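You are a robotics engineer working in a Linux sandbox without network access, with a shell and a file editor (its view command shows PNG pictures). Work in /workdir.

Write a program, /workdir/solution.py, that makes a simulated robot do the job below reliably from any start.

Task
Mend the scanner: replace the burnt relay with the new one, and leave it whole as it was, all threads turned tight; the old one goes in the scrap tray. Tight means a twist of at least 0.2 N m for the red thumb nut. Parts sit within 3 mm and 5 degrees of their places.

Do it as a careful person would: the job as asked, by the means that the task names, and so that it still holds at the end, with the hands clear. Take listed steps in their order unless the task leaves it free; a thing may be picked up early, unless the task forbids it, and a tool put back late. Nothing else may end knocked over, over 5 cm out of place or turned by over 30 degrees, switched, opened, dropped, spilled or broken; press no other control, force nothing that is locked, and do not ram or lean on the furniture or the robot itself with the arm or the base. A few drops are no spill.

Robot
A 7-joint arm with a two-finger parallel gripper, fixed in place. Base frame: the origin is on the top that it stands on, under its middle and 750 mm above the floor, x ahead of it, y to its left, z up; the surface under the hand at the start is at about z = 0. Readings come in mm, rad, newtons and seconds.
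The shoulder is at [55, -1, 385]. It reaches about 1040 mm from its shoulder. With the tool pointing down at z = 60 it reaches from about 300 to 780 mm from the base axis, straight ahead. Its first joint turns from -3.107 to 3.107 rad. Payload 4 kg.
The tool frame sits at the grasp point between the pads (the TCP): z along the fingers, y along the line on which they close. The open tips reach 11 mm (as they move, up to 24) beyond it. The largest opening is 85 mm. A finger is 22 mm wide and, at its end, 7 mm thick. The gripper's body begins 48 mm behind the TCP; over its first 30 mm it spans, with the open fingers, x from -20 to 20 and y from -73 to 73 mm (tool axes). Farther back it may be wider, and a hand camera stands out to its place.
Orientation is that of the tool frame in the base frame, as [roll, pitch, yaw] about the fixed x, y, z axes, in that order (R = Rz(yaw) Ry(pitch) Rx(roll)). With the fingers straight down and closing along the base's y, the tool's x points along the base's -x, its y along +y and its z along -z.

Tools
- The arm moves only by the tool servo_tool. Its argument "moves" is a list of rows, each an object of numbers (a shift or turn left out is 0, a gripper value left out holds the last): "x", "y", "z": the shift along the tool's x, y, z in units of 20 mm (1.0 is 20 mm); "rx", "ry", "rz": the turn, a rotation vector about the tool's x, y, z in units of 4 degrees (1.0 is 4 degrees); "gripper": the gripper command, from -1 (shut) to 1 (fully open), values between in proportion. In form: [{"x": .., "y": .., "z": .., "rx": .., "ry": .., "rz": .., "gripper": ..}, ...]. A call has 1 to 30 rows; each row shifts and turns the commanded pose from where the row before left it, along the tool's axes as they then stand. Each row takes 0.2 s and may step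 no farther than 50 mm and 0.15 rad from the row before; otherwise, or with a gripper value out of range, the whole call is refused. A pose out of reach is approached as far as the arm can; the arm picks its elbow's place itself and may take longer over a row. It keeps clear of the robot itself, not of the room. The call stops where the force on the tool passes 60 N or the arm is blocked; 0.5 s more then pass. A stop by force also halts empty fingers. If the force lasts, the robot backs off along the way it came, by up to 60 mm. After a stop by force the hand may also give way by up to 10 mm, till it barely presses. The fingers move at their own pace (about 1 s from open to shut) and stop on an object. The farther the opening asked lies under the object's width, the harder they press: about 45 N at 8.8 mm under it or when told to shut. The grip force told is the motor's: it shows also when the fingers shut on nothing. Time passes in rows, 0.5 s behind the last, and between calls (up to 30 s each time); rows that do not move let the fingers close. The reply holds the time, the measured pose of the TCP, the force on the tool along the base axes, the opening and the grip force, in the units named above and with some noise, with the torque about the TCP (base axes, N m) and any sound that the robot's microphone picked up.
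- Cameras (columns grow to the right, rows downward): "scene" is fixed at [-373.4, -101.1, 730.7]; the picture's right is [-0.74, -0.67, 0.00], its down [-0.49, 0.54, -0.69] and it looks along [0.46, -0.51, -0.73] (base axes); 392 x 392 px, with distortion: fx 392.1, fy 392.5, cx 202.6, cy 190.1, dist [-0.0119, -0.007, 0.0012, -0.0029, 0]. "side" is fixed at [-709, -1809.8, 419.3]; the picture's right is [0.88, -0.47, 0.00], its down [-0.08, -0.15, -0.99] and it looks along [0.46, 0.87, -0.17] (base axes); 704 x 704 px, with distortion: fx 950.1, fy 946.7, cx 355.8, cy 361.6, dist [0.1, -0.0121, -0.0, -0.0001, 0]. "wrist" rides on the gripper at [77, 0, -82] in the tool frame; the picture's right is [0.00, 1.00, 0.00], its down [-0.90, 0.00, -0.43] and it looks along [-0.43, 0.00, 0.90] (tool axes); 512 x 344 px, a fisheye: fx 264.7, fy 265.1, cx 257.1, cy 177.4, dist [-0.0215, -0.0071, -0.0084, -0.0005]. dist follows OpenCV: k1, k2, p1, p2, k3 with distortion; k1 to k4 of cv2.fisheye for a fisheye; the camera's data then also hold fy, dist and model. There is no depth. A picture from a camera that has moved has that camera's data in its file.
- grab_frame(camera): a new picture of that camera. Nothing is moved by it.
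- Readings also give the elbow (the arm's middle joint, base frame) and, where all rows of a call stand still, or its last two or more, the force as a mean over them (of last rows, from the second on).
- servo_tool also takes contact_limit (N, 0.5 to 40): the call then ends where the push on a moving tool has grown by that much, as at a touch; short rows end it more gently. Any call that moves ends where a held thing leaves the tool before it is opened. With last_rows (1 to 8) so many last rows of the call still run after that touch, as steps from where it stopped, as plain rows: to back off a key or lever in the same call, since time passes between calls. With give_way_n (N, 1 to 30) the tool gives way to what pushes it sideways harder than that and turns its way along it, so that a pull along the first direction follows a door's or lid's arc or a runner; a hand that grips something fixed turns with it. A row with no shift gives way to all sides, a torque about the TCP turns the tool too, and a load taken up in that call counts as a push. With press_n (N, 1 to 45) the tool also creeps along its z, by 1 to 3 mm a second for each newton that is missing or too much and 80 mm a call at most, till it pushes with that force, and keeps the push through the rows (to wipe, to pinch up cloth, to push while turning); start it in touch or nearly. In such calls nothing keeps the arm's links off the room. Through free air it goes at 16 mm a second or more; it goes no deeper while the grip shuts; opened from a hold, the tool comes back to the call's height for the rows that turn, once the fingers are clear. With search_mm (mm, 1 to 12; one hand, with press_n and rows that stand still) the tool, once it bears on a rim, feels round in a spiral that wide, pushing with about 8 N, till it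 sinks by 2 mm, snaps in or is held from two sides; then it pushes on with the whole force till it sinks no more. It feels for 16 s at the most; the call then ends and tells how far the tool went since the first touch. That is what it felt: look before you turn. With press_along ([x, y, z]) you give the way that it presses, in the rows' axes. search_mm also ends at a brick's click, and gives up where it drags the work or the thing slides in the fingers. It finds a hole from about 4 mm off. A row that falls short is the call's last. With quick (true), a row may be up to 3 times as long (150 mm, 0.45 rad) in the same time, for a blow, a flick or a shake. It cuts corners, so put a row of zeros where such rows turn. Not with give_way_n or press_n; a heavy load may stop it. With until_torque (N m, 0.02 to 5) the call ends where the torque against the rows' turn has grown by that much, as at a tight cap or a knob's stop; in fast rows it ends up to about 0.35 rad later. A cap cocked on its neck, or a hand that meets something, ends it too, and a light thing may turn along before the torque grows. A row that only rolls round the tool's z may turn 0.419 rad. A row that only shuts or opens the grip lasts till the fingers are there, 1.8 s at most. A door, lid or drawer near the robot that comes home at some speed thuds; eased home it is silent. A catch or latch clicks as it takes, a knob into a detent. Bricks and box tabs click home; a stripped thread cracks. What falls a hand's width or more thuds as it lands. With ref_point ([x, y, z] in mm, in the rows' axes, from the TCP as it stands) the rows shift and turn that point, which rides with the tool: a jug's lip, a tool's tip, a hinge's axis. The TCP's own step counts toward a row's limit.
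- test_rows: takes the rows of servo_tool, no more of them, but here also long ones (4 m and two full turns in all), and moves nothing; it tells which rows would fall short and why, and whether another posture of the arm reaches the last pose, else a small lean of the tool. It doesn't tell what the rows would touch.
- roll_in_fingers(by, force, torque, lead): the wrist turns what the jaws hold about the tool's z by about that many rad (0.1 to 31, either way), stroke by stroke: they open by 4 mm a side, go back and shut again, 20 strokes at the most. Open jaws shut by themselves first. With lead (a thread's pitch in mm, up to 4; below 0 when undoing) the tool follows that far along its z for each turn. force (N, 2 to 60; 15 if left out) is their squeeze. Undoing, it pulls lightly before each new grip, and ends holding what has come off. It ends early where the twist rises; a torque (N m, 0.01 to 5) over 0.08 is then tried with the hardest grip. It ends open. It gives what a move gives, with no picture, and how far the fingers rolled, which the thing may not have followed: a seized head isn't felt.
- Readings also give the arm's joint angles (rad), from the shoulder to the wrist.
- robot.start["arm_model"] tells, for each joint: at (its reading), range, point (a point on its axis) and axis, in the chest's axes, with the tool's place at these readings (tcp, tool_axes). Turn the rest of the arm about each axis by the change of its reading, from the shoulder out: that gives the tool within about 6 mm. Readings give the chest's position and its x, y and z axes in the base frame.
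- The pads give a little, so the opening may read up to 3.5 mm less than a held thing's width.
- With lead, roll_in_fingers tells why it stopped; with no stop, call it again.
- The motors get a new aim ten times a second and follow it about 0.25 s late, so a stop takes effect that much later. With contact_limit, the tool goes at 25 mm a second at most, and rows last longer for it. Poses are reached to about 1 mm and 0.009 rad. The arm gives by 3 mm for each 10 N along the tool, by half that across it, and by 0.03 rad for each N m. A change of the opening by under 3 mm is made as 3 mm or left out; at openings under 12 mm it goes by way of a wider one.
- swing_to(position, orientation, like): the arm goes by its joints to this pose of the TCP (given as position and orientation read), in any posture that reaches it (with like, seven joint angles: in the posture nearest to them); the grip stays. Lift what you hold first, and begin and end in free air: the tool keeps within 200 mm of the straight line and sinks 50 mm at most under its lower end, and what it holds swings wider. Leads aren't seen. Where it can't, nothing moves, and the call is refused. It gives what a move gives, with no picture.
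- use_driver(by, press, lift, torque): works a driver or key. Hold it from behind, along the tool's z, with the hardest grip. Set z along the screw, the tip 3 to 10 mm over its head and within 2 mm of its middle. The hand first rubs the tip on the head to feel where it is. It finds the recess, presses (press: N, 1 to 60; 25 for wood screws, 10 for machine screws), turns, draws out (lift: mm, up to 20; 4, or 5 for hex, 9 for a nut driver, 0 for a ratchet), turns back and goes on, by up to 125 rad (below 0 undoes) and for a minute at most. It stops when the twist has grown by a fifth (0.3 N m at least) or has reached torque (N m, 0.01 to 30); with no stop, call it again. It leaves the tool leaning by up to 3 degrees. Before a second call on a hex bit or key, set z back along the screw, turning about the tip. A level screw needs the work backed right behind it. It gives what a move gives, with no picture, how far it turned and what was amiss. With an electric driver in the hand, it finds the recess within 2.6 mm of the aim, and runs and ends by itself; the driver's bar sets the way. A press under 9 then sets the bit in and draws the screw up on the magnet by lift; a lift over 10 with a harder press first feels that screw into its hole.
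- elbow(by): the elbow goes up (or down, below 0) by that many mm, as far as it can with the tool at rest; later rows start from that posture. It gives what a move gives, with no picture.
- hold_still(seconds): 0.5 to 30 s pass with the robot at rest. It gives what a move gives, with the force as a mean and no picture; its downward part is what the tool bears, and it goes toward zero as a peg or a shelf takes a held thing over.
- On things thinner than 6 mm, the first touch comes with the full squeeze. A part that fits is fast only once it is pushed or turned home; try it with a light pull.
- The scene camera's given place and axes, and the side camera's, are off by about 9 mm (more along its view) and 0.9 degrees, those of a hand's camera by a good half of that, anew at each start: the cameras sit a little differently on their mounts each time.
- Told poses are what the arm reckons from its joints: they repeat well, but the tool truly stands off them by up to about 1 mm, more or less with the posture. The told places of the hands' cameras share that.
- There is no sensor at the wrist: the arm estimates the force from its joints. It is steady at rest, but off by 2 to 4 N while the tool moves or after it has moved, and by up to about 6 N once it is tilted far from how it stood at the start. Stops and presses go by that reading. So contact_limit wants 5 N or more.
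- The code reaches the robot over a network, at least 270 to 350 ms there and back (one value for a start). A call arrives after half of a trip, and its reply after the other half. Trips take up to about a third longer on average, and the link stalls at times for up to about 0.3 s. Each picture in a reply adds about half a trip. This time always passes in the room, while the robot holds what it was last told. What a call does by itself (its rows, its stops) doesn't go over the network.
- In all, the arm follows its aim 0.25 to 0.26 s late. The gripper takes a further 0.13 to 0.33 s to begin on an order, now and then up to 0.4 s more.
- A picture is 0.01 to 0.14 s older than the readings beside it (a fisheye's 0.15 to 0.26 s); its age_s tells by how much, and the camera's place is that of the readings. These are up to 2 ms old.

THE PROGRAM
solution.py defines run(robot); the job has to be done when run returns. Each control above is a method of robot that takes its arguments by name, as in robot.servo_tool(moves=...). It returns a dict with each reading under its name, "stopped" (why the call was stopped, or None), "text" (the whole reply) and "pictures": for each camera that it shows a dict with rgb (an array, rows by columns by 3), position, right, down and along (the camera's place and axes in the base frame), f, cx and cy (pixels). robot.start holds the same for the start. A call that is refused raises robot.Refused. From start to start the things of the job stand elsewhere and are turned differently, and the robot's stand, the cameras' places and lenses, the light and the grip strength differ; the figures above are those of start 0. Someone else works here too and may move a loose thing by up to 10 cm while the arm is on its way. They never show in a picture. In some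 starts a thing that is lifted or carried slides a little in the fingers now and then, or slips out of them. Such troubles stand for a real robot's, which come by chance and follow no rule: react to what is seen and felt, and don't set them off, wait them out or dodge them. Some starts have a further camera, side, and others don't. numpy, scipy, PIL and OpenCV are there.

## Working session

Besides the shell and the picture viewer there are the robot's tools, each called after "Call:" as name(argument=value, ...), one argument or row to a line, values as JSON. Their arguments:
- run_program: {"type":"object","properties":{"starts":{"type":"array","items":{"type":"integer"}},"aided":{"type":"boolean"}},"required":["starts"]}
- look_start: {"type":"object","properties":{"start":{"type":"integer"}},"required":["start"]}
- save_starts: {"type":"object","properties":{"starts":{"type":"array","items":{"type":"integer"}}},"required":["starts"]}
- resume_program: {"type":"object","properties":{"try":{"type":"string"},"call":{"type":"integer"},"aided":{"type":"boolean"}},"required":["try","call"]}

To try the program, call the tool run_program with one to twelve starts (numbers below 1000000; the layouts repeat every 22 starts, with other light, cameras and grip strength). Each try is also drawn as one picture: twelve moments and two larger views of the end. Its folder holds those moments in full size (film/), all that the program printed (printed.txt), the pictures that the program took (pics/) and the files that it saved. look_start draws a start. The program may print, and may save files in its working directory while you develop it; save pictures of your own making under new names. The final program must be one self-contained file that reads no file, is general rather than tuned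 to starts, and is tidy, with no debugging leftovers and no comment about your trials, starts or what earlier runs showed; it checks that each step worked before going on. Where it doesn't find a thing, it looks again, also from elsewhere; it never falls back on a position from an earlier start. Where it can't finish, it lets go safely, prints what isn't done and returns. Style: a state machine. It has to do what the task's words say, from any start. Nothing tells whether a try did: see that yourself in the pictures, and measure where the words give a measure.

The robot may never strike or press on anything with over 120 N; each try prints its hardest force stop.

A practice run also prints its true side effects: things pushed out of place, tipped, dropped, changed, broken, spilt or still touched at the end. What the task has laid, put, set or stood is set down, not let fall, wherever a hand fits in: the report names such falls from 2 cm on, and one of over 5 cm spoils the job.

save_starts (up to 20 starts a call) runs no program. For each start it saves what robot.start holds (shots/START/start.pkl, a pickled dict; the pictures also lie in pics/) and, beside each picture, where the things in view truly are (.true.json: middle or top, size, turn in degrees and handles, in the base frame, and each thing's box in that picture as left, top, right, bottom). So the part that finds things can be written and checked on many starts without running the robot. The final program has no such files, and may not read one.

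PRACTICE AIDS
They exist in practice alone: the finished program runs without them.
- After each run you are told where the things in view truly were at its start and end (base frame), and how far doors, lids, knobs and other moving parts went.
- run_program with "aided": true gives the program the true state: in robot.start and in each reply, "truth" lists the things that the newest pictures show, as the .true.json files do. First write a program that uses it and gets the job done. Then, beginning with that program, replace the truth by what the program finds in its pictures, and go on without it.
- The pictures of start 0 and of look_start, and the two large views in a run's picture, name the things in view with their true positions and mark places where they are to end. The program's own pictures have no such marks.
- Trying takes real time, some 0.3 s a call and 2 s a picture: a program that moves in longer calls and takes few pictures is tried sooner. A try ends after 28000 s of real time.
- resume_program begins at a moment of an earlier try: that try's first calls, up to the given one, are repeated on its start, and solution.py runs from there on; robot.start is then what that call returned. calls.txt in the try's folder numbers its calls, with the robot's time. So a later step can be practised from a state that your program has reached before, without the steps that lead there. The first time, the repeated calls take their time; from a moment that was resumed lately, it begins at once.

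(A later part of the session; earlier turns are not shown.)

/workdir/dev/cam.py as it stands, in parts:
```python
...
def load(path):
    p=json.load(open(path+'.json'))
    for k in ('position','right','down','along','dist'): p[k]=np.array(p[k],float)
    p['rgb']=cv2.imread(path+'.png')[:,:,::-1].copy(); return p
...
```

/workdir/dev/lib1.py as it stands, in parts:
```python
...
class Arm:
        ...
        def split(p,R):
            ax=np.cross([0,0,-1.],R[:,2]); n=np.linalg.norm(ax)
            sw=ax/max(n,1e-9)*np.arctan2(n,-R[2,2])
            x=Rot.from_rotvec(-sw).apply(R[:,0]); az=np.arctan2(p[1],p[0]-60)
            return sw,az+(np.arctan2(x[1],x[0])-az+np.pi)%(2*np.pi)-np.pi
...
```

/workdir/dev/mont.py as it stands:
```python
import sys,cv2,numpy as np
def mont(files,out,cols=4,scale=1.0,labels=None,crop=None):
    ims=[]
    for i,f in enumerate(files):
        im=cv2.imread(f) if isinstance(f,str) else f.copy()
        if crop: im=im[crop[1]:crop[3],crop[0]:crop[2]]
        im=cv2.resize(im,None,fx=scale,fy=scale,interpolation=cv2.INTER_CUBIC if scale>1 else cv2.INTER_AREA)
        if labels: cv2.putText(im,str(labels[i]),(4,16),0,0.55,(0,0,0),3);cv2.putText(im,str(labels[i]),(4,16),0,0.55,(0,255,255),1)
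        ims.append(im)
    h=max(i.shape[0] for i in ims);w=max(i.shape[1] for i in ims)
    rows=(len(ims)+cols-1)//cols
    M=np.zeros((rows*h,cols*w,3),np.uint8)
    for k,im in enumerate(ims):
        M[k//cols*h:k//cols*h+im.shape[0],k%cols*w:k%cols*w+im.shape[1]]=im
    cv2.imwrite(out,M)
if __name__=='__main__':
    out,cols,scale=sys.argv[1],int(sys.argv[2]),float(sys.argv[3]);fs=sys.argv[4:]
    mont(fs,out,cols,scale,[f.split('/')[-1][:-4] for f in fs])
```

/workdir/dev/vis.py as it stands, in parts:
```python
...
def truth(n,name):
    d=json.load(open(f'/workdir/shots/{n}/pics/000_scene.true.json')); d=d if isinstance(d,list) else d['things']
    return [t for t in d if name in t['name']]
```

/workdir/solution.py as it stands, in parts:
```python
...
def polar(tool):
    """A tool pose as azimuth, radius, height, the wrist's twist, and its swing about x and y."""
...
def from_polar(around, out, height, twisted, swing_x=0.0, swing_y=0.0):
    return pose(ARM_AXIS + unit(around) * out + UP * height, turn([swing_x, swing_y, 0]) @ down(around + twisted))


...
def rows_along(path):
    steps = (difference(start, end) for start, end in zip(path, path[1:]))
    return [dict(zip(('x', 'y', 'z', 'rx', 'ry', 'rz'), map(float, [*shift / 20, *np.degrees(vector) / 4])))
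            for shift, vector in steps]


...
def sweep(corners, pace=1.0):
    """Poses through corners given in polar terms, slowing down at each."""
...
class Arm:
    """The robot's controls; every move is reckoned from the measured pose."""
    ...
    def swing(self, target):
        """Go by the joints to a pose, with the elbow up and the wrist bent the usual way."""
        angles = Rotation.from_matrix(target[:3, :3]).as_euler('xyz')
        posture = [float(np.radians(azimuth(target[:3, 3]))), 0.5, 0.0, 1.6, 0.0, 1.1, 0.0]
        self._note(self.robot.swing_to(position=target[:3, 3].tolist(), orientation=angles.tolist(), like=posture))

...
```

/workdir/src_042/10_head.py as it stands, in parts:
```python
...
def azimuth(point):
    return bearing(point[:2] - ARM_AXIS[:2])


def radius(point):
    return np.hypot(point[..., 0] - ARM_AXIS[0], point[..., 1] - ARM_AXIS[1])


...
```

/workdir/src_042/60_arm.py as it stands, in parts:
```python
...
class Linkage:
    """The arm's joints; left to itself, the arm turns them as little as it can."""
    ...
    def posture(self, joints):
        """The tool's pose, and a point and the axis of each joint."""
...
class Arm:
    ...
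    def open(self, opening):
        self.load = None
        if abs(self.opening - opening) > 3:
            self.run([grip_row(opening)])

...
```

```bash
cd /workdir && cat src/30_models.py; cat dev/ed.py dev/vis.py dev/trace.py; cat /tmp/t.py; ls runs/042_start221 runs/042_start223
```

```text
# ---------------------------------------------------------------- the things

POSTS = (-88.0, 88.0)
POST_TOP = 107.0
SOCKETS = (-54.0, -18.0, 18.0, 54.0)
SOCKET_FLOOR, SOCKET_RIM = 23.5, 31.0
NUT_SEAT = 95.0


def chassis_shape():
    shape = Shape().block(rectangle(236, 126), 0, 14.4).block(rectangle(220, 110), 14.4, 22.6)
    shape.mark(rectangle(220, 110), 22.6, GREEN)
    for x in POSTS:
        shape.block(circle(13, x, sides=6), 22.6, 55).block(circle(6, x, sides=6), 55, POST_TOP)
    for x in SOCKETS:
        shape.block(rectangle(17, 27, x), 22.6, SOCKET_RIM - 0.5)
    return shape


def relay_shape(tone, label=None):
    shape = Shape(2.3).block(rectangle(15.9, 27.8), 7.1, 31, tone).block(rectangle(10, 20), 0, 7, DARK)
    shape.middle = 19 * UP
    return shape if label is None else shape.mark(rectangle(9.5, 16.4), 31.1, label)


def bar_shape():
    shape = Shape().block(rectangle(200, 22), 0, 10, ORANGE)
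    for x in POSTS:
        shape.block(circle(15.3, x, sides=16), 10, 16.4, WHITE_ON_ORANGE)
    return shape


def driver_shape(tone):
    shape = Shape().block(rectangle(200, 54), 0, 1.7, tone).block(rectangle(40, 21.6), 1.7, 17, -GREEN)
    for x in POSTS:
        shape.block(circle(15.2, x, sides=16), 1.7, 20.3, LIGHT)
    for x in (-60, -38, 38, 60):
        shape.block(rectangle(7.5, 19.8, x), 1.7, 5.4, -GREEN)
    return shape


def shield_shape():
    outline = rectangle(200, 56)
    shape = Shape().block(outline, 0, 4).mark(outline, 4, LIGHT).mark(outline, 0, LIGHT, facing=-1)
    for x in (-66, -58, -50, -42, 42, 50, 58, 66):
        shape.mark(rectangle(2.8, 35.7, x), 4.6, DARK)
    return shape.block(rectangle(49, 11.5), 4, 19.5, DARK)


def tray_shape():
    shape = Shape().block(rectangle(110, 100), 0, 4)
    for side in (-1, 1):
        shape.block(rectangle(4, 100, side * 53), 4, 29.8).block(rectangle(110, 4, 0, side * 48), 4, 29.8)
    shape.edges = Shape().block(rectangle(110, 100), 10, 29.8, RED).edges
    return shape


def leaflet_shape():
    """The sloping card; the origin is the middle of its foot and it rises toward +y."""
    card = Shape(30).block(rectangle(420, 306, 0, 153), -6, 0).mark(rectangle(420, 306, 0, 153), 0, CREAM)
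    shape = Shape().add(card, pose((0, 0, 5.6), turn([np.radians(60), 0, 0])))
    for back, height in ((45, 60), (90, 140), (135, 220)):
        shape.block(rectangle(420, 200 - back, 0, 100 + back / 2), 0, height)
    return shape


CHASSIS, BAR, SHIELD, LEAFLET = chassis_shape(), bar_shape(), shield_shape(), leaflet_shape()
DRIVER, DRIVER_ON_GREEN = driver_shape(GREEN), driver_shape(None)
GOOD_RELAY = relay_shape(BLUE, WHITE_ON_BLUE)
BURNT_RELAY, BURNT_ON_GREEN = relay_shape(DARK), relay_shape(BROWN)
NUT = Shape().block(circle(12, sides=8), 0, 5.7).block(circle(26.1), 5.7, 16.6, RED)
NUT.mark(circle(6.5, sides=10), 16.6, -RED)
TRAY = tray_shape()
HOLDER = Shape().block(rectangle(60, 60), 0, 6.5, DARK).block(rectangle(20, 30), 6.5, 15.7)
HOLDER.mark(rectangle(11, 21), 15.7, DARK)
STAND = Shape().block(rectangle(230, 357, 15, 43.5), 0, 104).block(circle(64, -50, 168, 8), 0, 1200)
STAND.block(circle(120, 60, 0, 8), 0, 450)
WALL = Shape().block(rectangle(3000, 100, 0, 290), 0, 1200)


def resting(shape, roll, pitch=0.0):
    """A shape's pose on the bench after a turn about x and then y, with its middle over the origin."""
    axes = Rotation.from_euler('xy', [roll, pitch], degrees=True).as_matrix()
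    shift = -axes @ shape.middle
    return pose((*shift[:2], -(shape.corners @ axes[2]).min()), axes)


def tumbles(shape):
    """All the ways in which a fallen part may be tilted."""
    pitches = np.arange(-45, 46, 7.5) if np.ptp(shape.corners) > 100 else np.arange(-67.5, 91, 22.5)
    return [resting(shape, roll, pitch) for roll in np.arange(0, 181, 22.5) for pitch in pitches]


def ladder(shape, *rungs):
    return [[resting(shape, *np.atleast_1d(angles)) for angles in rung] for rung in rungs]


# A hold is a pair of faces to pinch: its middle, its axis and width, and how far the finger tips pass the middle.
Hold = collections.namedtuple('Hold', 'middle axis width depth')

# A kind of part: the TCP's height and the width when it is taken upright, the turns that leave it the same,
# its other holds, and its ladder.  Each rung of the ladder is a way of resting on the bench, upright first,
# followed by the tilts from which the part falls into that rest.
Kind = collections.namedtuple('Kind', 'height width spins holds ladder')


def plate_holds(width, thickness):
    holds = [Hold((x, 0, thickness / 2), ACROSS, width, thickness / 2 + 5) for x in (0, -30, 30, -60, 60)]
    return holds + [Hold((x, side * (width / 2 - 8), thickness / 2), UP, thickness, 5)
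                    for x in (0, -40, 40) for side in (-1, 1)]


RELAY_KIND = Kind(36.0, 27.7, (0, 180),
                  [Hold((0, 0, 19), ACROSS, 27.8, 10), Hold((0, 0, 19), ALONG, 15.9, 10),
                   Hold((0, 0, 15.5), UP, 31, 10)],
                  ladder(GOOD_RELAY, [0], [(0, 90)], [90], [180]))
NUT_KIND = Kind(26.0, 26.0, range(0, 360, 30),
                [Hold((0, 0, 11), unit(spin), 26, 7) for spin in range(0, 180, 30)] + [Hold((0, 0, 8.3), UP, 16.6, 4)],
                ladder(NUT, [0], [39, 55], [90], [180]))
BAR_KIND = Kind(25.7, 22.0, (0, 180),
                [Hold((x, 0, 5), axis, width, depth) for x in (0, -30, 30, -60, 60)
                 for axis, width, depth in ((ACROSS, 22, 3), (UP, 10, 0))]
                + [Hold((x, 0, 12.6), ALONG, 15.3, 0) for x in POSTS],
                ladder(BAR, [0, 30, 45], [90, 120, 135], [180]))
DRIVER_KIND = Kind(28.0, 21.6, (0, 180), [Hold((0, 0, 10), ACROSS, 21.6, 5)] + plate_holds(54, 1.7),
                   ladder(DRIVER, [0, 30, 45], [136], [180]))
SHIELD_KIND = Kind(29.5, 11.5, (0, 180), [Hold((0, 0, 12), ACROSS, 11.5, 5)] + plate_holds(56, 4),
                   ladder(SHIELD, [0, 30, 45], [145], [180]))

UPRIGHT = [np.eye(4)]
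FITTED, LOOSE, HELD, SCRAPPED, LOST = 'fitted', 'loose', 'held', 'scrapped', 'lost'


class Thing:
    """Something on the bench; its place is None while it is not known."""

    def __init__(self, name, shape, place=None):
        self.name, self.shape, self.place = name, shape, place
        self.rests, self.where, self.askew = UPRIGHT, LOOSE, False

    @property
    def middle(self):
        return apply(self.place, self.shape.middle)

    @property
    def top(self):
        return apply(self.place, self.shape.corners)[:, 2].max()

    @property
    def bottom(self):
        return apply(self.place, self.shape.corners)[:, 2].min()


class Part(Thing):
    """A part of the scanner with its seat there; it is askew until it is known to be upright and in reach."""

    def __init__(self, name, shape, kind, seat):
        super().__init__(name, shape)
        self.kind, self.height, self.width = kind, kind.height, kind.width
        self.rests = [rung[0] for rung in kind.ladder]
        self.seat, self.in_hand = seat, None
        self.where, self.askew = (LOOSE, True) if seat is None else (FITTED, False)


def solids_of(things):
    shape = Shape()
    for thing in things:
        shape.add(thing.shape, thing.place, edges=False)
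    return shape


def sub(path, old, new):
    path = '/workdir/src/' + path; s = open(path).read()
    assert s.count(old) == 1, (path, s.count(old), old[:70])
    open(path, 'w').write(s.replace(old, new))
def method(path, name, new):
    """replace a def (any indent) up to the next def/class/comment of the same or lower indent"""
    import re
    path = '/workdir/src/' + path; lines = open(path).read().split('\n')
    at = [i for i, l in enumerate(lines) if re.match(rf'\s*def {name}\(', l)]; assert len(at) == 1, (name, at)
    i = at[0]; ind = len(lines[i]) - len(lines[i].lstrip()); j = i + 1
    while j < len(lines) and (not lines[j].strip() or len(lines[j]) - len(lines[j].lstrip()) > ind): j += 1
    while not lines[j - 1].strip(): j -= 1
    lines[i:j] = new.strip('\n').split('\n') if new else []
    open(path, 'w').write('\n'.join(lines))
import sys,glob,json,os,pickle,re
sys.path.insert(0,'/workdir/dev')
from mont import mont
import cam
for f in sorted(glob.glob('/workdir/src/*.py')): exec(compile(open(f).read(),f,'exec'),globals())
np.set_printoptions(precision=2,suppress=True,linewidth=170)
_d=pickle.load(open('/workdir/shots/0/start.pkl','rb')); _p=_d['pictures']['wrist']
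TOOL_IN_CAM=inverse(pose(_p['position'],np.array([_p[k] for k in ('right','down','along')]).T))@pose(_d['position'],Rotation.from_euler('xyz',_d['orientation']).as_matrix())
def lv(path,opening=85,mount=np.zeros(6)):
    path=path[:-4] if path.endswith('.png') else path
    p=cam.load(path)
    if 'wrist' not in path: v=View(p)
    else: v=View(p,View(p).told@TOOL_IN_CAM,opening,np.array(mount,float))
    v.rgb=p['rgb']; v.path=path; return v
def draw(view,items,k=2,crop=True,reach=2,pad=12):
    im=cv2.resize((255*(view.rgb[:,:,::-1]/255.)**0.8).astype(np.uint8),None,fx=k,fy=k,interpolation=cv2.INTER_CUBIC); al=[]
    for shape,place in items:
        b=Borders(view,shape,place,reach); uv=view.project(apply(place,b.points)); al.append(uv)
        for u,s,o in zip(uv,b.strength,b.offsets):
            col=(0,255,255) if s>.3 and abs(o)<.6 else (255,0,255) if s>.3 else (0,0,255)
            cv2.circle(im,tuple(np.round(((u+.5)*k-.5)*16).astype(int)),16,col,-1,cv2.LINE_AA,4)
    al=np.vstack(al)
    if crop and len(al):
        lo=np.maximum(al.min(0)-pad,0).astype(int)*k; hi=(al.max(0)+pad).astype(int)*k; im=im[lo[1]:hi[1],lo[0]:hi[0]]
    return im
def wr(run): return sorted(glob.glob(f'/workdir/runs/{run}/pics/*wrist.png'))
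def vec(T): return np.array([*T[:3,3],*np.degrees(Rotation.from_matrix(T[:3,:3]).as_euler('xyz'))])
def truth(n,name):
    d=json.load(open(f'/workdir/shots/{n}/pics/000_scene.true.json')); d=d if isinstance(d,list) else d['things']
    return [t for t in d if name in t['name']]


# ================= development trace (not part of the final program)
import time as _time, pickle as _pickle, sys as _sys, warnings as _w, traceback as _tb
_w.filterwarnings('ignore', 'Gimbal')
np.set_printoptions(precision=2, suppress=True, linewidth=200)
_LOG = open('log.txt', 'w', buffering=1); _J = {'pic': 0}
_SKIP = ('time','position','orientation','wrist_force','torque','opening','grip_force','joint angles','elbow','chest','joints allow','mean force','stops so far','hardest press')
def _vec(T): return None if T is None else np.array([*T[:3,3], *np.degrees(Rotation.from_matrix(T[:3,:3]).as_euler('xyz'))])
def _log(*a): print(*a, file=_LOG)
def _caller(n=2):
    f = _sys._getframe(n); names = []
    while f and len(names) < 4:
        if not f.f_code.co_name.startswith(('<', '_')) and f.f_code.co_name not in ('run', 'follow', 'glide', 'wrapped', 'travel'): names.append(f.f_code.co_name)
        f = f.f_back
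    return '<'.join(names[:3])
def _gap(arm, reply):
    if arm.backdrop is None: return ''
    p = arm.linkage.posture(np.array(reply['joint angles']))[1]
    return f"eg{arm.backdrop.gaps(np.eye(4), np.column_stack([[p[3], p[3:5].mean(0)], [95, 85]]))[0].min():.0f}"
_note0 = Arm._note
def _note(self, reply):
    T = pose(reply['position'], Rotation.from_euler('xyz', reply['orientation']).as_matrix()); p = polar(T)
    extra = ' | '.join(l[:170].replace('the force on the tool changed by as much as was asked; the commanded pose now lies on the ','TOUCH ') for l in reply.get('text', '').split('\n') if l and not l.startswith(_SKIP))
    _log(f"  {reply['time']:.0f} {_caller()} {T[:3,3]} tw{p[3]:.0f} ln{lean(T):.1f} F{reply['wrist_force']} Tz{reply['torque'][2]} op{reply['opening']} g{reply['grip_force']} q3={reply['joint angles'][2]:.2f} q6={reply['joint angles'][5]:.2f} {_gap(self, reply)} {extra}")
    _note0(self, reply)
Arm._note = _note
_look0 = Arm.look
def _look(self):
    v = _look0(self); _J['pic'] += 1; v.number = _J['pic']
    _log(f"    pic {_J['pic']} {_caller()} op{self.opening}")
    return v
Arm.look = _look
_fit0, _locate0, _fit_mount0 = fit, locate, fit_mount
def _name(shape): return next((k for k, v in globals().items() if v is shape and k.isupper()), 'shape')
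def fit(views, shape, place, play, *a, **k):
    r = _fit0(views, shape, place, play, *a, **k)
    if _sys._getframe(1).f_code.co_name != '<genexpr>': _log(f"    fit {_name(shape)} {_caller()} q{r[1]:.2f} d{_vec(inverse(place) @ r[0])} at {_vec(r[0])}")
    return r
def locate(views, shape, *a, **k):
    r = _locate0(views, shape, *a, **k); _log(f"    locate {_name(shape)} {_caller()} q{r[1]:.2f} at {_vec(r[0])}"); return r
def fit_mount(*a):
    r = _fit_mount0(*a); _log(f"    mount {r[0]} q{r[2]:.2f} at {_vec(r[1])}"); return r
_mih0 = Job.measure_in_hand
def _mih(self):
    part = self.arm.load; before = part.in_hand; ok = _mih0(self)
    q = _fit0([_J['view']], part.shape, part.place, [0]*5+[1e-6])[1]
    _log(f"    in hand {part.name} ok={ok} q{q:.2f} d{(part.in_hand-before)[:3,3]} {np.degrees(turn_vector(part.in_hand[:3,:3]@before[:3,:3].T))} now {part.in_hand[:3,3]} at {_vec(part.place)}")
    return ok
Job.measure_in_hand = _mih
_view0 = Arm.view
def _view(self, picture):
    _J['view'] = _view0(self, picture); return _J['view']
Arm.view = _view
_choose0 = Job.choose
def choose(self):
    s = _choose0(self); _log(f"== {s.__name__} {self.part and self.part.name}")
    _J.setdefault('states', []).append((_J['pic'], s.__name__, self.arm.mount, [(t.name, t.place, getattr(t, 'where', None)) for t in self.things()]))
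    _pickle.dump(_J['states'], open('states.pkl', 'wb'))
    return s
Job.choose = choose
_after0 = Job.after_trouble
def _after(self, state, trouble):
    if isinstance(trouble, ValueError): _tb.print_exception(trouble); _tb.print_exception(trouble, file=_LOG)
    _log(f"!! {state.__name__}: {trouble}"); return _after0(self, state, trouble)
Job.after_trouble = _after

_cf0 = Arm.can_follow
def _cf(self, path):
    r = _cf0(self, path); _log(f"    can_follow {_caller()} {r}"); return r
Arm.can_follow = _cf
exec(open('/workdir/dev/vis.py').read())
INNER=Shape().add(DRIVER); INNER.edges=INNER.edges[~(INNER.edges[:,5]==GREEN).all(1)]
class R:
    start=pickle.load(open('/workdir/shots/0/start.pkl','rb'))
job=Job(R); shape=job.scanner_shape(True)
def mount_of(run):
    n=int(run.split('start')[1]); t=truth(n%22,'relay scanner')[0]; T=flat(*t['centre'][:2],t['yaw'])
    views=[lv(p) for p in wr(run)[1:7]]; m=np.zeros(6)
    for _ in range(2): m,T,q=fit_mount(views,shape,T,m)
    return m,T
for run,nums in (('041_start218',(360,365,389,403)),('041_start219',(353,365,438))):
    m,T=mount_of(run)
    for n in nums:
        v=lv(f'/workdir/runs/{run}/pics/{n}_wrist.png',21,m); tool=v.told@TOOL_IN_CAM
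        p0=tool@inverse(pose(UP*28,down(0)))
        for name,S in (('full',DRIVER),('inner',INNER)):
            p,q=fit([v],S,p0,[1,.5,0,.3,.5,.5],tool[:3,:3]); p2,q2=fit([v],S,p0,[4,.5,3,.5,5,.5],tool[:3,:3])
            print(run,n,name,f'{q:.2f}',vec(inverse(p0)@p),f'{q2:.2f}',vec(inverse(p0)@p2),len(Borders(v,S,p,2).points))
m,T=mount_of('041_start219')
for nums in ((369,371),(453,457)):
    vs=[lv(f'/workdir/runs/041_start219/pics/{n}_wrist.png',35,m) for n in nums]; seat=T@flat(0,0,0,71)
    for name,S in (('full',DRIVER),('inner',INNER)):
        for rise in (0,3,6):
            p,q=fit(vs,S,shifted(seat,UP*rise),[1,1,3,3,3,2]); print(nums,name,rise,f'{q:.2f}',vec(inverse(seat)@p))
runs/042_start221:
calls.txt
film
film.png
pics
printed.txt
solution.py

runs/042_start223:
calls.txt
film
film.png
pics
printed.txt
solution.py
```

```bash
cd /workdir && cat runs/042_start221/printed.txt | head -30; cut -c1-260 runs/042_start221/calls.txt | head -20; cat dev/x.sh dev/x_go.py; cat > /tmp/s.py <<'E'
exec(open('/workdir/dev/vis.py').read())
rows=[]
for d in glob.glob('/workdir/shots/*/start.pkl'):
    n=int(d.split('/')[-2]); s=pickle.load(open(d,'rb'))
    try: t=truth(n,'relay scanner')[0]
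    except Exception as e: t={'centre':[0,0,0]}
    rows.append((azimuth(np.array(s['position'])),n,n%22,radius(np.array(s['position'])),s['position'][2],azimuth(np.array(t['centre'],float)),s['joint angles']))
for r in sorted(rows): print('%.0f'%r[0],r[1],r[2],'r%.0f z%.0f scanner az %.0f'%r[3:6],np.array(r[6]))
E
python3 /tmp/s.py | (head -12; echo ...; tail -32)
```

```text
find_scanner: the arm fell short of its aim
find_scanner: the arm fell short of its aim
find_scanner: the arm fell short of its aim
find_scanner: the arm fell short of its aim
find_scanner: the arm fell short of its aim
find_scanner: the arm fell short of its aim
Not finished: the new relay is not in the scanner; the burnt relay is not in the scrap tray.
1 0.3 s grab_frame
2 8.0 s servo_tool
3 8.4 s grab_frame
4 11.2 s servo_tool
5 11.5 s grab_frame
6 15.0 s servo_tool
7 15.4 s grab_frame
8 18.3 s servo_tool
9 18.7 s grab_frame
10 21.5 s servo_tool
11 21.9 s grab_frame
12 24.7 s servo_tool
13 25.8 s servo_tool
#!/bin/sh
# x.sh file 'python lines'
cd /workdir; cat src/*.py dev/trace.py dev/resume.py dev/$1 > solution.py; echo "$2" >> solution.py; python -m py_compile solution.py

def run(robot):
    job = revive(robot, RUN, INDEX)
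    for part in job.parts:
        if part.name in ASKEW: part.askew = True
    state = job.choose
    while state:
        if STOP and state.__name__ == STOP: break
        try:
            state = state()
        except (Trouble, ValueError, robot.Refused) as trouble:
            state = job.after_trouble(state, trouble)
-92 17 17 r458 z349 scanner az -94 [-1.56  0.4   0.07  1.54 -0.03  1.2  -1.5 ]
-77 0 0 r459 z329 scanner az -99 [-1.29  0.42  0.09  1.58 -0.04  1.15 -1.75]
-68 22 0 r400 z351 scanner az -99 [-1.15  0.27  0.06  1.72 -0.02  1.15 -1.94]
-47 27 5 r417 z361 scanner az -18 [-0.78  0.3   0.06  1.65 -0.02  1.19 -2.29]
-45 5 5 r466 z343 scanner az -18 [-0.73  0.42  0.08  1.53 -0.04  1.19 -2.32]
-43 39 17 r390 z299 scanner az -94 [-0.69  0.31  0.09  1.85 -0.04  0.98 -2.34]
-38 223 3 r480 z368 scanner az -27 [-0.44  0.45  0.34  1.43 -0.15  1.3  -2.35]
-37 25 3 r494 z396 scanner az -27 [-0.39  0.47  0.42  1.31 -0.19  1.4  -2.33]
-32 30 8 r461 z309 scanner az -23 [-0.27  0.46  0.43  1.62 -0.21  1.11 -2.39]
-30 13 13 r491 z359 scanner az -19 [-0.21  0.49  0.51  1.41 -0.24  1.3  -2.41]
-24 21 21 r488 z338 scanner az 8 [-0.04  0.52  0.61  1.47 -0.3   1.25 -2.45]
-18 3 3 r442 z360 scanner az -27 [ 0.34  0.48  1.01  1.59 -0.42  1.3  -2.41]
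...
```

```bash
cd /workdir && cat runs/042_start223/printed.txt | head -30; wc -l runs/042_start223/calls.txt; ls runs/042_start223/pics | grep png | tail -75 | tr '\n' ' '
```

```text
lift_off: the burnt relay slipped out of the fingers
set_right: the burnt relay is nowhere to be seen
set_right: the burnt relay is nowhere to be seen
set_right: the burnt relay is nowhere to be seen
set_right: the burnt relay is nowhere to be seen
set_right: the burnt relay is nowhere to be seen
set_right: the burnt relay is nowhere to be seen
Not finished: the new relay is not in the scanner; the shield plate is not in the scanner; the driver board is not in the scanner; the hold-down bar is not in the scanner; the first thumb nut is not in the scanner; the second thumb nut is not in the scanner; the burnt relay is not in the scrap tray.
577 runs/042_start223/calls.txt
439_wrist.png 442_wrist.png 445_wrist.png 447_wrist.png 449_wrist.png 452_wrist.png 454_wrist.png 457_wrist.png 460_wrist.png 463_wrist.png 465_wrist.png 468_wrist.png 471_wrist.png 475_wrist.png 477_wrist.png 479_wrist.png 481_wrist.png 484_wrist.png 487_wrist.png 490_wrist.png 492_wrist.png 495_wrist.png 497_wrist.png 500_wrist.png 503_wrist.png 505_wrist.png 507_wrist.png 509_wrist.png 511_wrist.png 514_wrist.png 518_wrist.png 521_wrist.png 523_wrist.png 526_wrist.png 528_wrist.png 531_wrist.png 533_wrist.png 535_wrist.png 537_wrist.png 540_wrist.png 543_wrist.png 547_wrist.png 549_wrist.png 551_wrist.png 553_wrist.png 557_wrist.png 560_wrist.png 562_wrist.png 564_wrist.png 566_wrist.png 568_wrist.png 571_wrist.png 574_wrist.png 578_wrist.png 580_wrist.png 583_wrist.png 586_wrist.png 588_wrist.png 590_wrist.png 592_wrist.png 594_wrist.png 597_wrist.png 600_wrist.png 604_wrist.png 607_wrist.png 610_wrist.png 612_wrist.png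 615_wrist.png 618_wrist.png 620_wrist.png 622_wrist.png 624_wrist.png 626_wrist.png 629_wrist.png 632_wrist.png 
```

```bash
cd /workdir && python3 /tmp/s.py | tail -34; python3 - <<'E'
import pickle
s=pickle.load(open('/workdir/shots/221/start.pkl','rb')) if __import__('os').path.exists('/workdir/shots/221') else pickle.load(open('/workdir/shots/441/start.pkl','rb'))
for k,v in s.items():
    if k not in('pictures','text'): print(k,v)
E
ls runs | tail -30
```

```text
32 412 16 r492 z370 scanner az 76 [ 0.38  0.48 -0.29  1.36  0.14  1.31  2.46]
36 31 9 r445 z398 scanner az 59 [ 0.4   0.36 -0.33  1.46  0.12  1.33  2.41]
43 20 20 r330 z352 scanner az -3 [ 0.61  0.12 -0.15  1.92  0.02  1.1   2.37]
46 9 9 r419 z362 scanner az 59 [ 0.7   0.31 -0.13  1.64  0.04  1.2   2.3 ]
47 375 1 r444 z391 scanner az 88 [ 0.77  0.34 -0.06  1.49  0.02  1.31  2.31]
50 16 16 r381 z396 scanner az 76 [ 0.78  0.2  -0.11  1.67  0.02  1.27  2.25]
51 10 10 r424 z364 scanner az 16 [ 0.83  0.32 -0.09  1.62  0.03  1.21  2.22]
54 15 15 r493 z289 scanner az 56 [ 0.86  0.55 -0.11  1.52  0.07  1.08  2.15]
62 353 1 r411 z372 scanner az 88 [ 1.02  0.28 -0.08  1.64  0.02  1.22  2.04]
66 368 16 r432 z321 scanner az 76 [ 1.04  0.38 -0.14  1.68  0.06  1.09  1.94]
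69 24 2 r519 z309 scanner az 41 [ 1.25  0.57  0.09  1.39 -0.05  1.18  1.99]
70 463 1 r436 z365 scanner az 88 [ 1.16  0.34 -0.1   1.57  0.03  1.23  1.88]
71 397 1 r437 z381 scanner az 88 [ 1.2   0.33 -0.06  1.54  0.02  1.27  1.88]
72 4 4 r522 z302 scanner az 29 [ 1.32  0.58  0.11  1.39 -0.07  1.17  1.94]
72 302 16 r463 z326 scanner az 76 [ 1.2   0.44 -0.1   1.56  0.04  1.14  1.84]
76 287 1 r441 z378 scanner az 88 [ 1.27  0.35 -0.07  1.53  0.03  1.27  1.8 ]
76 323 15 r451 z373 scanner az 56 [ 1.28  0.37 -0.05  1.51  0.02  1.26  1.8 ]
76 28 6 r357 z367 scanner az 31 [ 1.35  0.16  0.02  1.81 -0.01  1.17  1.82]
77 12 12 r358 z316 scanner az 22 [ 1.26  0.23 -0.09  1.92  0.02  1.    1.78]
83 23 1 r448 z317 scanner az 88 [ 1.35  0.42 -0.12  1.63  0.05  1.1   1.65]
93 36 14 r374 z367 scanner az 48 [ 1.57  0.2  -0.06  1.76  0.01  1.18  1.51]
94 390 16 r436 z287 scanner az 76 [ 1.54  0.43 -0.14  1.72  0.07  0.99  1.44]
95 331 1 r475 z326 scanner az 88 [ 1.57  0.47 -0.12  1.52  0.06  1.16  1.44]
100 419 1 r467 z347 scanner az 88 [ 1.69  0.43 -0.09  1.51  0.04  1.21  1.35]
101 456 16 r467 z391 scanner az 76 [ 1.7   0.4  -0.07  1.41  0.03  1.33  1.36]
109 1 1 r476 z337 scanner az 88 [ 1.65  0.49 -0.4   1.49  0.2   1.21  1.06]
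112 434 16 r461 z312 scanner az 76 [ 1.63  0.5  -0.49  1.58  0.25  1.12  0.96]
113 346 16 r481 z293 scanner az 76 [ 1.72  0.55 -0.4   1.55  0.23  1.09  0.97]
115 324 16 r481 z319 scanner az 76 [ 1.66  0.54 -0.54  1.5   0.29  1.18  0.89]
116 38 16 r443 z389 scanner az 76 [ 1.59  0.41 -0.65  1.48  0.25  1.33  0.89]
119 485 1 r508 z329 scanner az 88 [ 1.75  0.6  -0.57  1.38  0.33  1.26  0.8 ]
123 309 1 r405 z387 scanner az 88 [ 1.34  0.53 -1.25  1.6   0.51  1.38  0.49]
127 221 1 r410 z317 scanner az 88 [ 2.47  0.34  0.34  1.77 -0.12  1.06  1.05]
129 441 1 r412 z397 scanner az 88 [ 2.5   0.26  0.33  1.59 -0.09  1.3   0.98]
stopped None
time 0.0
position [-187.9, 326.2, 316.9]
orientation [3.14, 0.0, 3.14]
wrist_force [0.0, 0.0, 0.0]
torque [0.0, 0.0, 0.0]
opening 85.2
grip_force 0.1
joint angles [2.471, 0.335, 0.337, 1.77, -0.124, 1.058, 1.049]
elbow [-46.1, 92.1, 781.0]
chest position [0.2, -0.1, 384.9]
chest axes [[1.0, -0.0004, 0.0], [0.0004, 1.0, 0.0], [0.0, 0.0, 1.0]]
arm_model {'at': [2.47191, 0.3351, 0.33737, 1.76976, -0.12374, 1.05715, 1.04964], 'range': [[-3.05433, 3.05433], [-2.19911, 2.19911], [-3.05433, 3.05433], [0.03491, 2.53073], [-3.05433, 3.05433], [-2.04204, 2.04204], [-3.05433, 3.05433]], 'point': [[60.0, 0.0, -128.3], [63.3, 4.2, 0.0], [13.0, 52.2, 198.7], [-46.5, 91.6, 396.7], [-142.0, 245.8, 293.7], [-187.9, 325.8, 241.7], [-187.9, 325.9, 74.2]], 'axis': [[0.0, 0.0, 1.0], [-0.6207, -0.7841, 0.0], [0.2579, -0.2041, -0.9444], [-0.8308, -0.5458, -0.1089], [0.4325, -0.7563, 0.4908], [-0.8677, -0.4971, -0.0013], [-0.0008, -0.0012, 1.0]], 'slides': [False, False, False, False, False, False, False], 'tcp': [-187.8, 326.1, -67.8], 'tool_axes': [[-1.0, 0.0009, -0.0008], [0.0009, 1.0, 0.0012], [0.0008, 0.0012, -1.0]]}
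039_start203
039_start204
039_start205
039_start206
039_start207
039_start208
039_start209
040_start201
040_start208
041_start210
041_start211
041_start212
041_start213
041_start214
041_start215
041_start216
041_start217
041_start218
041_start219
042_start220
042_start221
042_start222
042_start223
042_start225
042_start227
042_start229
042_start231
042_start240
042_start241
044_start221
```

```bash
cd /workdir && cut -c1-330 runs/044_start221/log.txt | head -20; cat > /tmp/s2.py <<'E'
exec(open('/workdir/dev/vis.py').read())
for n in (221,441,309,485,38,324,346,1):
    s=pickle.load(open(f'/workdir/shots/{n}/start.pkl','rb')); L=Linkage(s)
    T,p,a=L.posture(np.array(s['joint angles']))
    mast=np.array([-50,168.])
    # min level distance of the arm's centre line from the mast, and side
    pts=np.vstack([np.linspace(p[i],p[i+1],20) for i in (1,2,3,4,5)])
    d=np.linalg.norm(pts[:,:2]-mast,axis=1); k=d.argmin()
    print(n,'elbow',p[3],'az %.0f r %.0f'%(azimuth(p[3]),radius(p[3])),'wrist',p[5],'az %.0f'%azimuth(p[5]),'closest %.0f'%d[k],pts[k])
E
python3 /tmp/s2.py; ls runs/044_start221/film runs/042_start221/film
```

```text
  0  [-187.9  326.2  316.9] tw53 ln0.1 F[0.0, 0.0, 0.0] Tz0.0 op85.2 g0.1 q3=0.34 q6=1.06  
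    locate shape find_scanner q0.56 at [  65.32  334.45    0.      0.      0.   -150.5 ]
  9 look_from<overview<find_scanner [-36.9 503.7 335. ] tw17 ln10.2 F[-1.1, 0.2, -1.8] Tz-0.09 op85.2 g0.0 q3=1.44 q6=1.29  out of reach, approached as far as the arm can: row 14 (row 14: the arm would meet the robot's body; short by 9.0 mm and 0.035 rad)
!! find_scanner: the arm fell short of its aim
== find_scanner None
    locate shape find_scanner q0.66 at [  72.58  321.23    0.      0.      0.   -150.89]
  12 look_from<overview<find_scanner [-36.8 504.8 334.8] tw17 ln10.3 F[-0.4, 0.2, -0.5] Tz-0.03 op85.2 g0.1 q3=1.43 q6=1.29  out of reach, approached as far as the arm can: row 1 (row 1: the arm would meet the robot's body; short by 6.0 mm and 0.017 rad)
!! find_scanner: the arm fell short of its aim
== find_scanner None
    locate shape find_scanner q0.49 at [ 74.05 327.94   0.     0.     0.    27.88]
  18 look_from<overview<find_scanner [-23.7 509.6 335.4] tw14 ln10.5 F[-1.2, 0.4, -1.1] Tz-0.03 op85.2 g0.2 q3=1.55 q6=1.38  out of reach, approached as far as the arm can: row 2 (row 2: the arm would meet the robot's body; short by 7.0 mm and 0.035 rad)
!! find_scanner: the arm fell short of its aim
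== find_scanner None
    locate shape find_scanner q0.56 at [  65.32  334.39    0.      0.      0.   -150.44]
  21 look_from<overview<find_scanner [-22.5 511.3 335.5] tw13 ln10.5 F[-0.5, 0.2, -0.7] Tz-0.04 op85.2 g0.0 q3=1.55 q6=1.38  out of reach, approached as far as the arm can: row 1 (row 1: the arm would meet the robot's body; short by 7.0 mm and 0.035 rad)
!! find_scanner: the arm fell short of its aim
== find_scanner None
    locate shape find_scanner q0.66 at [ 73.02 321.02   0.     0.     0.    28.94]
  24 look_from<overview<find_scanner [-21.6 511.8 335.5] tw13 ln10.5 F[0.0, -0.3, 0.2] Tz-0.03 op85.2 g0.1 q3=1.55 q6=1.38  out of reach, approached as far as the arm can: row 1 (row 1: the arm would meet the robot's body; short by 5.0 mm and 0.035 rad)
!! find_scanner: the arm fell short of its aim
221 elbow [-46.15  91.59 781.61] az 139 r 140 wrist [-187.32  325.89  626.56] az 127 closest 37 [-81.28 148.43 743.65]
441 elbow [-26.03  70.79 790.8 ] az 141 r 111 wrist [-200.89  318.29  706.71] az 129 closest 38 [-81.74 147.95 764.32]
309 elbow [116.19 198.84 751.49] az 74 r 207 wrist [-159.29  340.04  696.35] az 123 closest 102 [  0.22 257.03 729.05]
485 elbow [ 23.59 232.05 734.27] az 99 r 235 wrist [-189.52  442.83  639.25] az 119 closest 86 [ 33.32 190.42 669.58]
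38 elbow [ 63.62 165.08 772.05] az 89 r 165 wrist [-134.54  397.77  698.38] az 116 closest 84 [ 14.64 221.5  754.24]
324 elbow [ 46.86 214.56 746.97] az 94 r 215 wrist [-140.43  438.1   629.41] az 115 closest 103 [ 51.64 181.42 689.55]
346 elbow [ 34.29 214.24 745.76] az 97 r 216 wrist [-129.14  441.01  601.82] az 113 closest 92 [ 39.91 186.62 698.07]
1 elbow [ 50.85 195.46 757.4 ] az 93 r 196 wrist [-97.34 449.46 646.34] az 109 closest 101 [ 35.04 221.91 745.84]
runs/042_start221/film:
00_0s.png
01_0s.png
02_0s.png
03_8s.png
04_8s.png
05_15s.png
06_15s.png
07_15s.png
08_15s.png
09_21s.png
10_21s.png
11_26s.png

runs/044_start221/film:
00_0s.png
01_0s.png
02_0s.png
03_9s.png
04_18s.png
05_18s.png
06_18s.png
07_18s.png
08_24s.png
09_29s.png
10_29s.png
11_30s.png
```

```bash
cd /workdir && cat > dev/x_mast.py <<'E'

def run(robot):
    arm = Arm(robot); first = polar(arm.tool)
    def test(name, corners):
        path = sweep([first] + [np.array(c + [0, 0], float) for c in corners])
        rows = rows_along(path[:-1:len(path) // 29 + 1] + path[-1:])
        try: print(name, corners, robot.test_rows(moves=rows)['text'][:420].replace('\n', ' | '))
        except robot.Refused as e: print(name, 'refused', e)
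    a, r, z, t = map(float, first[:4])
    test('direct', [[88, 450, z, 0]])
    test('in', [[a, 280, z, t], [88, 280, z, 0], [88, 450, z, 0]])
    test('in low', [[a, 280, 200, t], [88, 280, 200, 0], [88, 450, z, 0]])
    test('high', [[a, 400, 600, t], [88, 400, 600, 0], [88, 450, z, 0]])
    test('out', [[a, 650, z, t], [88, 650, z, 0], [88, 450, z, 0]])
    test('round', [[170, 400, z, t]])
    for like in (None, 1):
        target = from_polar(88, 430, 340, 0)
        try:
            if like: arm.swing(target)
            else: print(robot.test_rows(moves=rows_along([arm.tool, target]))['text'])
            print('swung', arm.reply['text'])
        except robot.Refused as e: print('refused', e)
    for c in robot.start['pictures']: robot.grab_frame(camera=c)
E
cat src/*.py dev/x_mast.py > solution.py
```

```text
(no output)
```

Call:
run_program(
  starts=[221,441],
)

```text
start 221: the program ran to its end; ended at 5 s after 11 calls; force stops 0; side effects: none; picture: runs/046_start221/film.png
truly, at the start (base frame, mm): relay scanner middle [70.0, 316.0, 54.0], turned 29.0 degrees; orange hold-down bar middle [70.0, 316.0, 63.0], turned 29.0 degrees; driver board middle [70.0, 316.0, 81.0], turned 29.0 degrees; shield plate middle [70.0, 316.0, 101.0], turned 29.0 degrees; blue relay middle [22.0, 290.0, 39.0], turned 29.0 degrees; blue relay middle [54.0, 307.0, 39.0], turned 29.0 degrees; new relay middle [228.0, 758.0, 8.0], turned -151.0 degrees; blue relay middle [117.0, 342.0, 39.0], turned 29.0 degrees; red thumb nut middle [-8.0, 274.0, 103.0], turned 29.0 degrees; red thumb nut middle [147.0, 358.0, 103.0], turned 29.0 degrees; burnt relay middle [85.0, 325.0, 39.0], turned 29.0 degrees; scrap tray top [2.0, 546.0, 4.0], turned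 -75.0 degrees; scanner leaflet middle [-181.0, 563.0, 133.0], turned 90.0 degrees; scrap tray middle [2.0, 546.0, 15.0], turned -75.0 degrees
truly, at the end (base frame, mm): relay scanner middle [70.0, 316.0, 54.0], turned 29.0 degrees; orange hold-down bar middle [70.0, 316.0, 63.0], turned 29.0 degrees; driver board middle [70.0, 316.0, 81.0], turned 29.0 degrees; shield plate middle [70.0, 316.0, 101.0], turned 29.0 degrees; blue relay middle [22.0, 290.0, 39.0], turned 29.0 degrees; blue relay middle [54.0, 307.0, 39.0], turned 29.0 degrees; new relay middle [228.0, 758.0, 8.0], turned -151.0 degrees; blue relay middle [117.0, 342.0, 39.0], turned 29.0 degrees; red thumb nut middle [-8.0, 274.0, 103.0], turned 29.0 degrees; red thumb nut middle [147.0, 358.0, 103.0], turned 29.0 degrees; burnt relay middle [85.0, 325.0, 39.0], turned 29.0 degrees; scrap tray top [2.0, 546.0, 4.0], turned -75.0 degrees; scanner leaflet middle [-181.0, 563.0, 133.0], turned 90.0 degrees; scrap tray middle [2.0, 546.0, 15.0], turned -75.0 degrees
direct [[88, 450, 316.9, 0]] would fall short: row 10, 11, 12, 13, 14 (row 10: the arm would meet the robot's body; short by 7.0 mm and 0.035 rad; another posture of the arm reaches the last pose)
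in [[127.23349790693469, 280, 316.9, 52.675249764143814], [88, 280, 316.9, 0], [88, 450, 316.9, 0]] would fall short: row 3, 4, 5, 22, 23, 24, 25 (row 3: the arm would meet the robot's body; short by 30.0 mm and 0.0 rad; another posture of the arm reaches the last pose)
in low [[127.23349790693469, 280, 200, 52.675249764143814], [88, 280, 200, 0], [88, 450, 316.9, 0]] would fall short: row 4, 5, 6, 7, 8, 9, 10, 11, 12, 13, 14 (row 4: the arm would meet the robot's body; short by 13.0 mm and 0.052 rad; another posture of the arm reaches the last pose)
high [[127.23349790693469, 400, 600, 52.675249764143814], [88, 400, 600, 0], [88, 450, 316.9, 0]] would fall short: row 6, 7, 8, 9, 10, 11, 12, 13, 14, 15, 16 (row 6: the arm would meet the robot's body; short by 19.0 mm and 0.105 rad; another posture of the arm reaches the last pose)
out [[127.23349790693469, 650, 316.9, 52.675249764143814], [88, 650, 316.9, 0], [88, 450, 316.9, 0]] would fall short: row 4, 5, 6, 7, 8, 9, 10, 11, 12, 13, 14, 15 (row 4: the arm would meet the robot's body; short by 17.0 mm and 0.0 rad; another posture of the arm reaches the last pose)
round [[170, 400, 316.9, 52.675249764143814]] every row is in reach
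would fall short: row 1 (row 1: the arm would meet the robot's body; short by 47.0 mm and 0.262 rad; another posture of the arm reaches the last pose)
swung time: 0.0
position: [-187.9, 326.2, 316.9]
orientation: [3.14, 0.0, 3.14]
wrist_force: [0.0, 0.0, 0.0]
torque: [0.0, 0.0, 0.0]
opening: 85.2
grip_force: 0.1
joint angles: [2.471, 0.335, 0.337, 1.77, -0.124, 1.058, 1.049]
elbow: [-46.1, 92.1, 781.0]
chest position: [0.2, -0.1, 384.9]
chest axes: [[1.0, -0.0004, 0.0], [0.0004, 1.0, 0.0], [0.0, 0.0, 1.0]]
refused it found no way there; nothing moved

start 441: the program ran to its end; ended at 4 s after 11 calls; force stops 0; side effects: none; picture: runs/046_start441/film.png
truly, at the start (base frame, mm): relay scanner middle [70.0, 316.0, 54.0], turned 29.0 degrees; orange hold-down bar middle [70.0, 316.0, 63.0], turned 29.0 degrees; driver board middle [70.0, 316.0, 81.0], turned 29.0 degrees; shield plate middle [70.0, 316.0, 101.0], turned 29.0 degrees; blue relay middle [22.0, 290.0, 39.0], turned 29.0 degrees; blue relay middle [54.0, 307.0, 39.0], turned 29.0 degrees; new relay middle [228.0, 759.0, 8.0], turned -151.0 degrees; blue relay middle [117.0, 342.0, 39.0], turned 29.0 degrees; red thumb nut middle [-8.0, 274.0, 103.0], turned 29.0 degrees; red thumb nut middle [147.0, 358.0, 103.0], turned 29.0 degrees; burnt relay middle [85.0, 325.0, 39.0], turned 29.0 degrees; scrap tray top [2.0, 546.0, 4.0], turned -75.0 degrees; scanner leaflet middle [-181.0, 563.0, 133.0], turned 90.0 degrees
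truly, at the end (base frame, mm): relay scanner middle [70.0, 316.0, 54.0], turned 29.0 degrees; orange hold-down bar middle [70.0, 316.0, 63.0], turned 29.0 degrees; driver board middle [70.0, 316.0, 81.0], turned 29.0 degrees; shield plate middle [70.0, 316.0, 101.0], turned 29.0 degrees; blue relay middle [22.0, 290.0, 39.0], turned 29.0 degrees; blue relay middle [54.0, 307.0, 39.0], turned 29.0 degrees; new relay middle [228.0, 759.0, 8.0], turned -151.0 degrees; blue relay middle [117.0, 342.0, 39.0], turned 29.0 degrees; red thumb nut middle [-8.0, 274.0, 103.0], turned 29.0 degrees; red thumb nut middle [147.0, 358.0, 103.0], turned 29.0 degrees; burnt relay middle [85.0, 325.0, 39.0], turned 29.0 degrees; scrap tray top [2.0, 546.0, 4.0], turned -75.0 degrees; scanner leaflet middle [-181.0, 563.0, 133.0], turned 90.0 degrees
direct [[88, 450, 397.4, 0]] would fall short: row 10, 12, 13, 14 (row 10: the arm would meet the robot's body; short by 14.0 mm and 0.07 rad; another posture of the arm reaches the last pose)
in [[129.48130588494377, 280, 397.4, 50.55294776124407], [88, 280, 397.4, 0], [88, 450, 397.4, 0]] would fall short: row 3, 4, 5, 6, 9, 10, 11, 24, 25, 26 (row 3: the arm would meet the robot's body; short by 32.0 mm and 0.0 rad; another posture of the arm reaches the last pose)
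in low [[129.48130588494377, 280, 200, 50.55294776124407], [88, 280, 200, 0], [88, 450, 397.4, 0]] would fall short: row 3, 4, 5, 6, 7, 8, 9, 10, 11, 12, 13, 14, 15, 16 (row 3: the arm would meet the robot's body; short by 56.0 mm and 0.0 rad; another posture of the arm reaches the last pose)
high [[129.48130588494377, 400, 600, 50.55294776124407], [88, 400, 600, 0], [88, 450, 397.4, 0]] would fall short: row 5, 6, 7, 8, 9, 10, 11, 12, 13, 14 (row 5: the arm would meet the robot's body; short by 29.0 mm and 0.157 rad; another posture of the arm reaches the last pose)
out [[129.48130588494377, 650, 397.4, 50.55294776124407], [88, 650, 397.4, 0], [88, 450, 397.4, 0]] would fall short: row 3, 4, 5, 6, 7, 8, 9, 10, 11, 12, 13, 14, 15 (row 3: the arm would meet the robot's body; short by 30.0 mm and 0.0 rad; another posture of the arm reaches the last pose)
round [[170, 400, 397.4, 50.55294776124407]] every row is in reach
would fall short: row 1 (row 1: the arm would meet the robot's body; short by 54.0 mm and 0.279 rad; another posture of the arm reaches the last pose)
swung time: 0.0
position: [-201.8, 317.8, 397.4]
orientation: [-3.139, -0.004, -3.141]
wrist_force: [0.0, 0.0, 0.0]
torque: [0.0, 0.0, 0.0]
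opening: 85.2
grip_force: 0.0
joint angles: [2.505, 0.262, 0.328, 1.592, -0.089, 1.302, 0.977]
elbow: [-26.1, 71.0, 791.1]
chest position: [-0.2, 0.2, 384.9]
chest axes: [[1.0, 0.0, 0.0], [0.0, 1.0, 0.0], [0.0, 0.0, 1.0]]
refused it found no way there; nothing moved
```

```bash
cd /workdir && ls runs/046_start221/pics runs/046_start441/pics; python3 - <<'E'
import cv2,glob,numpy as np
ims=[cv2.imread(p) for p in ['runs/046_start221/film.png']]
print(ims[0].shape)
E
```

```text
runs/046_start221/pics:
000_scene.json
000_scene.png
000_side.json
000_side.png
000_wrist.json
000_wrist.png
009_scene.json
009_scene.png
010_wrist.json
010_wrist.png
011_side.json
011_side.png

runs/046_start441/pics:
000_scene.json
000_scene.png
000_side.json
000_side.png
000_wrist.json
000_wrist.png
009_scene.json
009_scene.png
010_wrist.json
010_wrist.png
011_side.json
011_side.png
(1000, 1280, 3)
```

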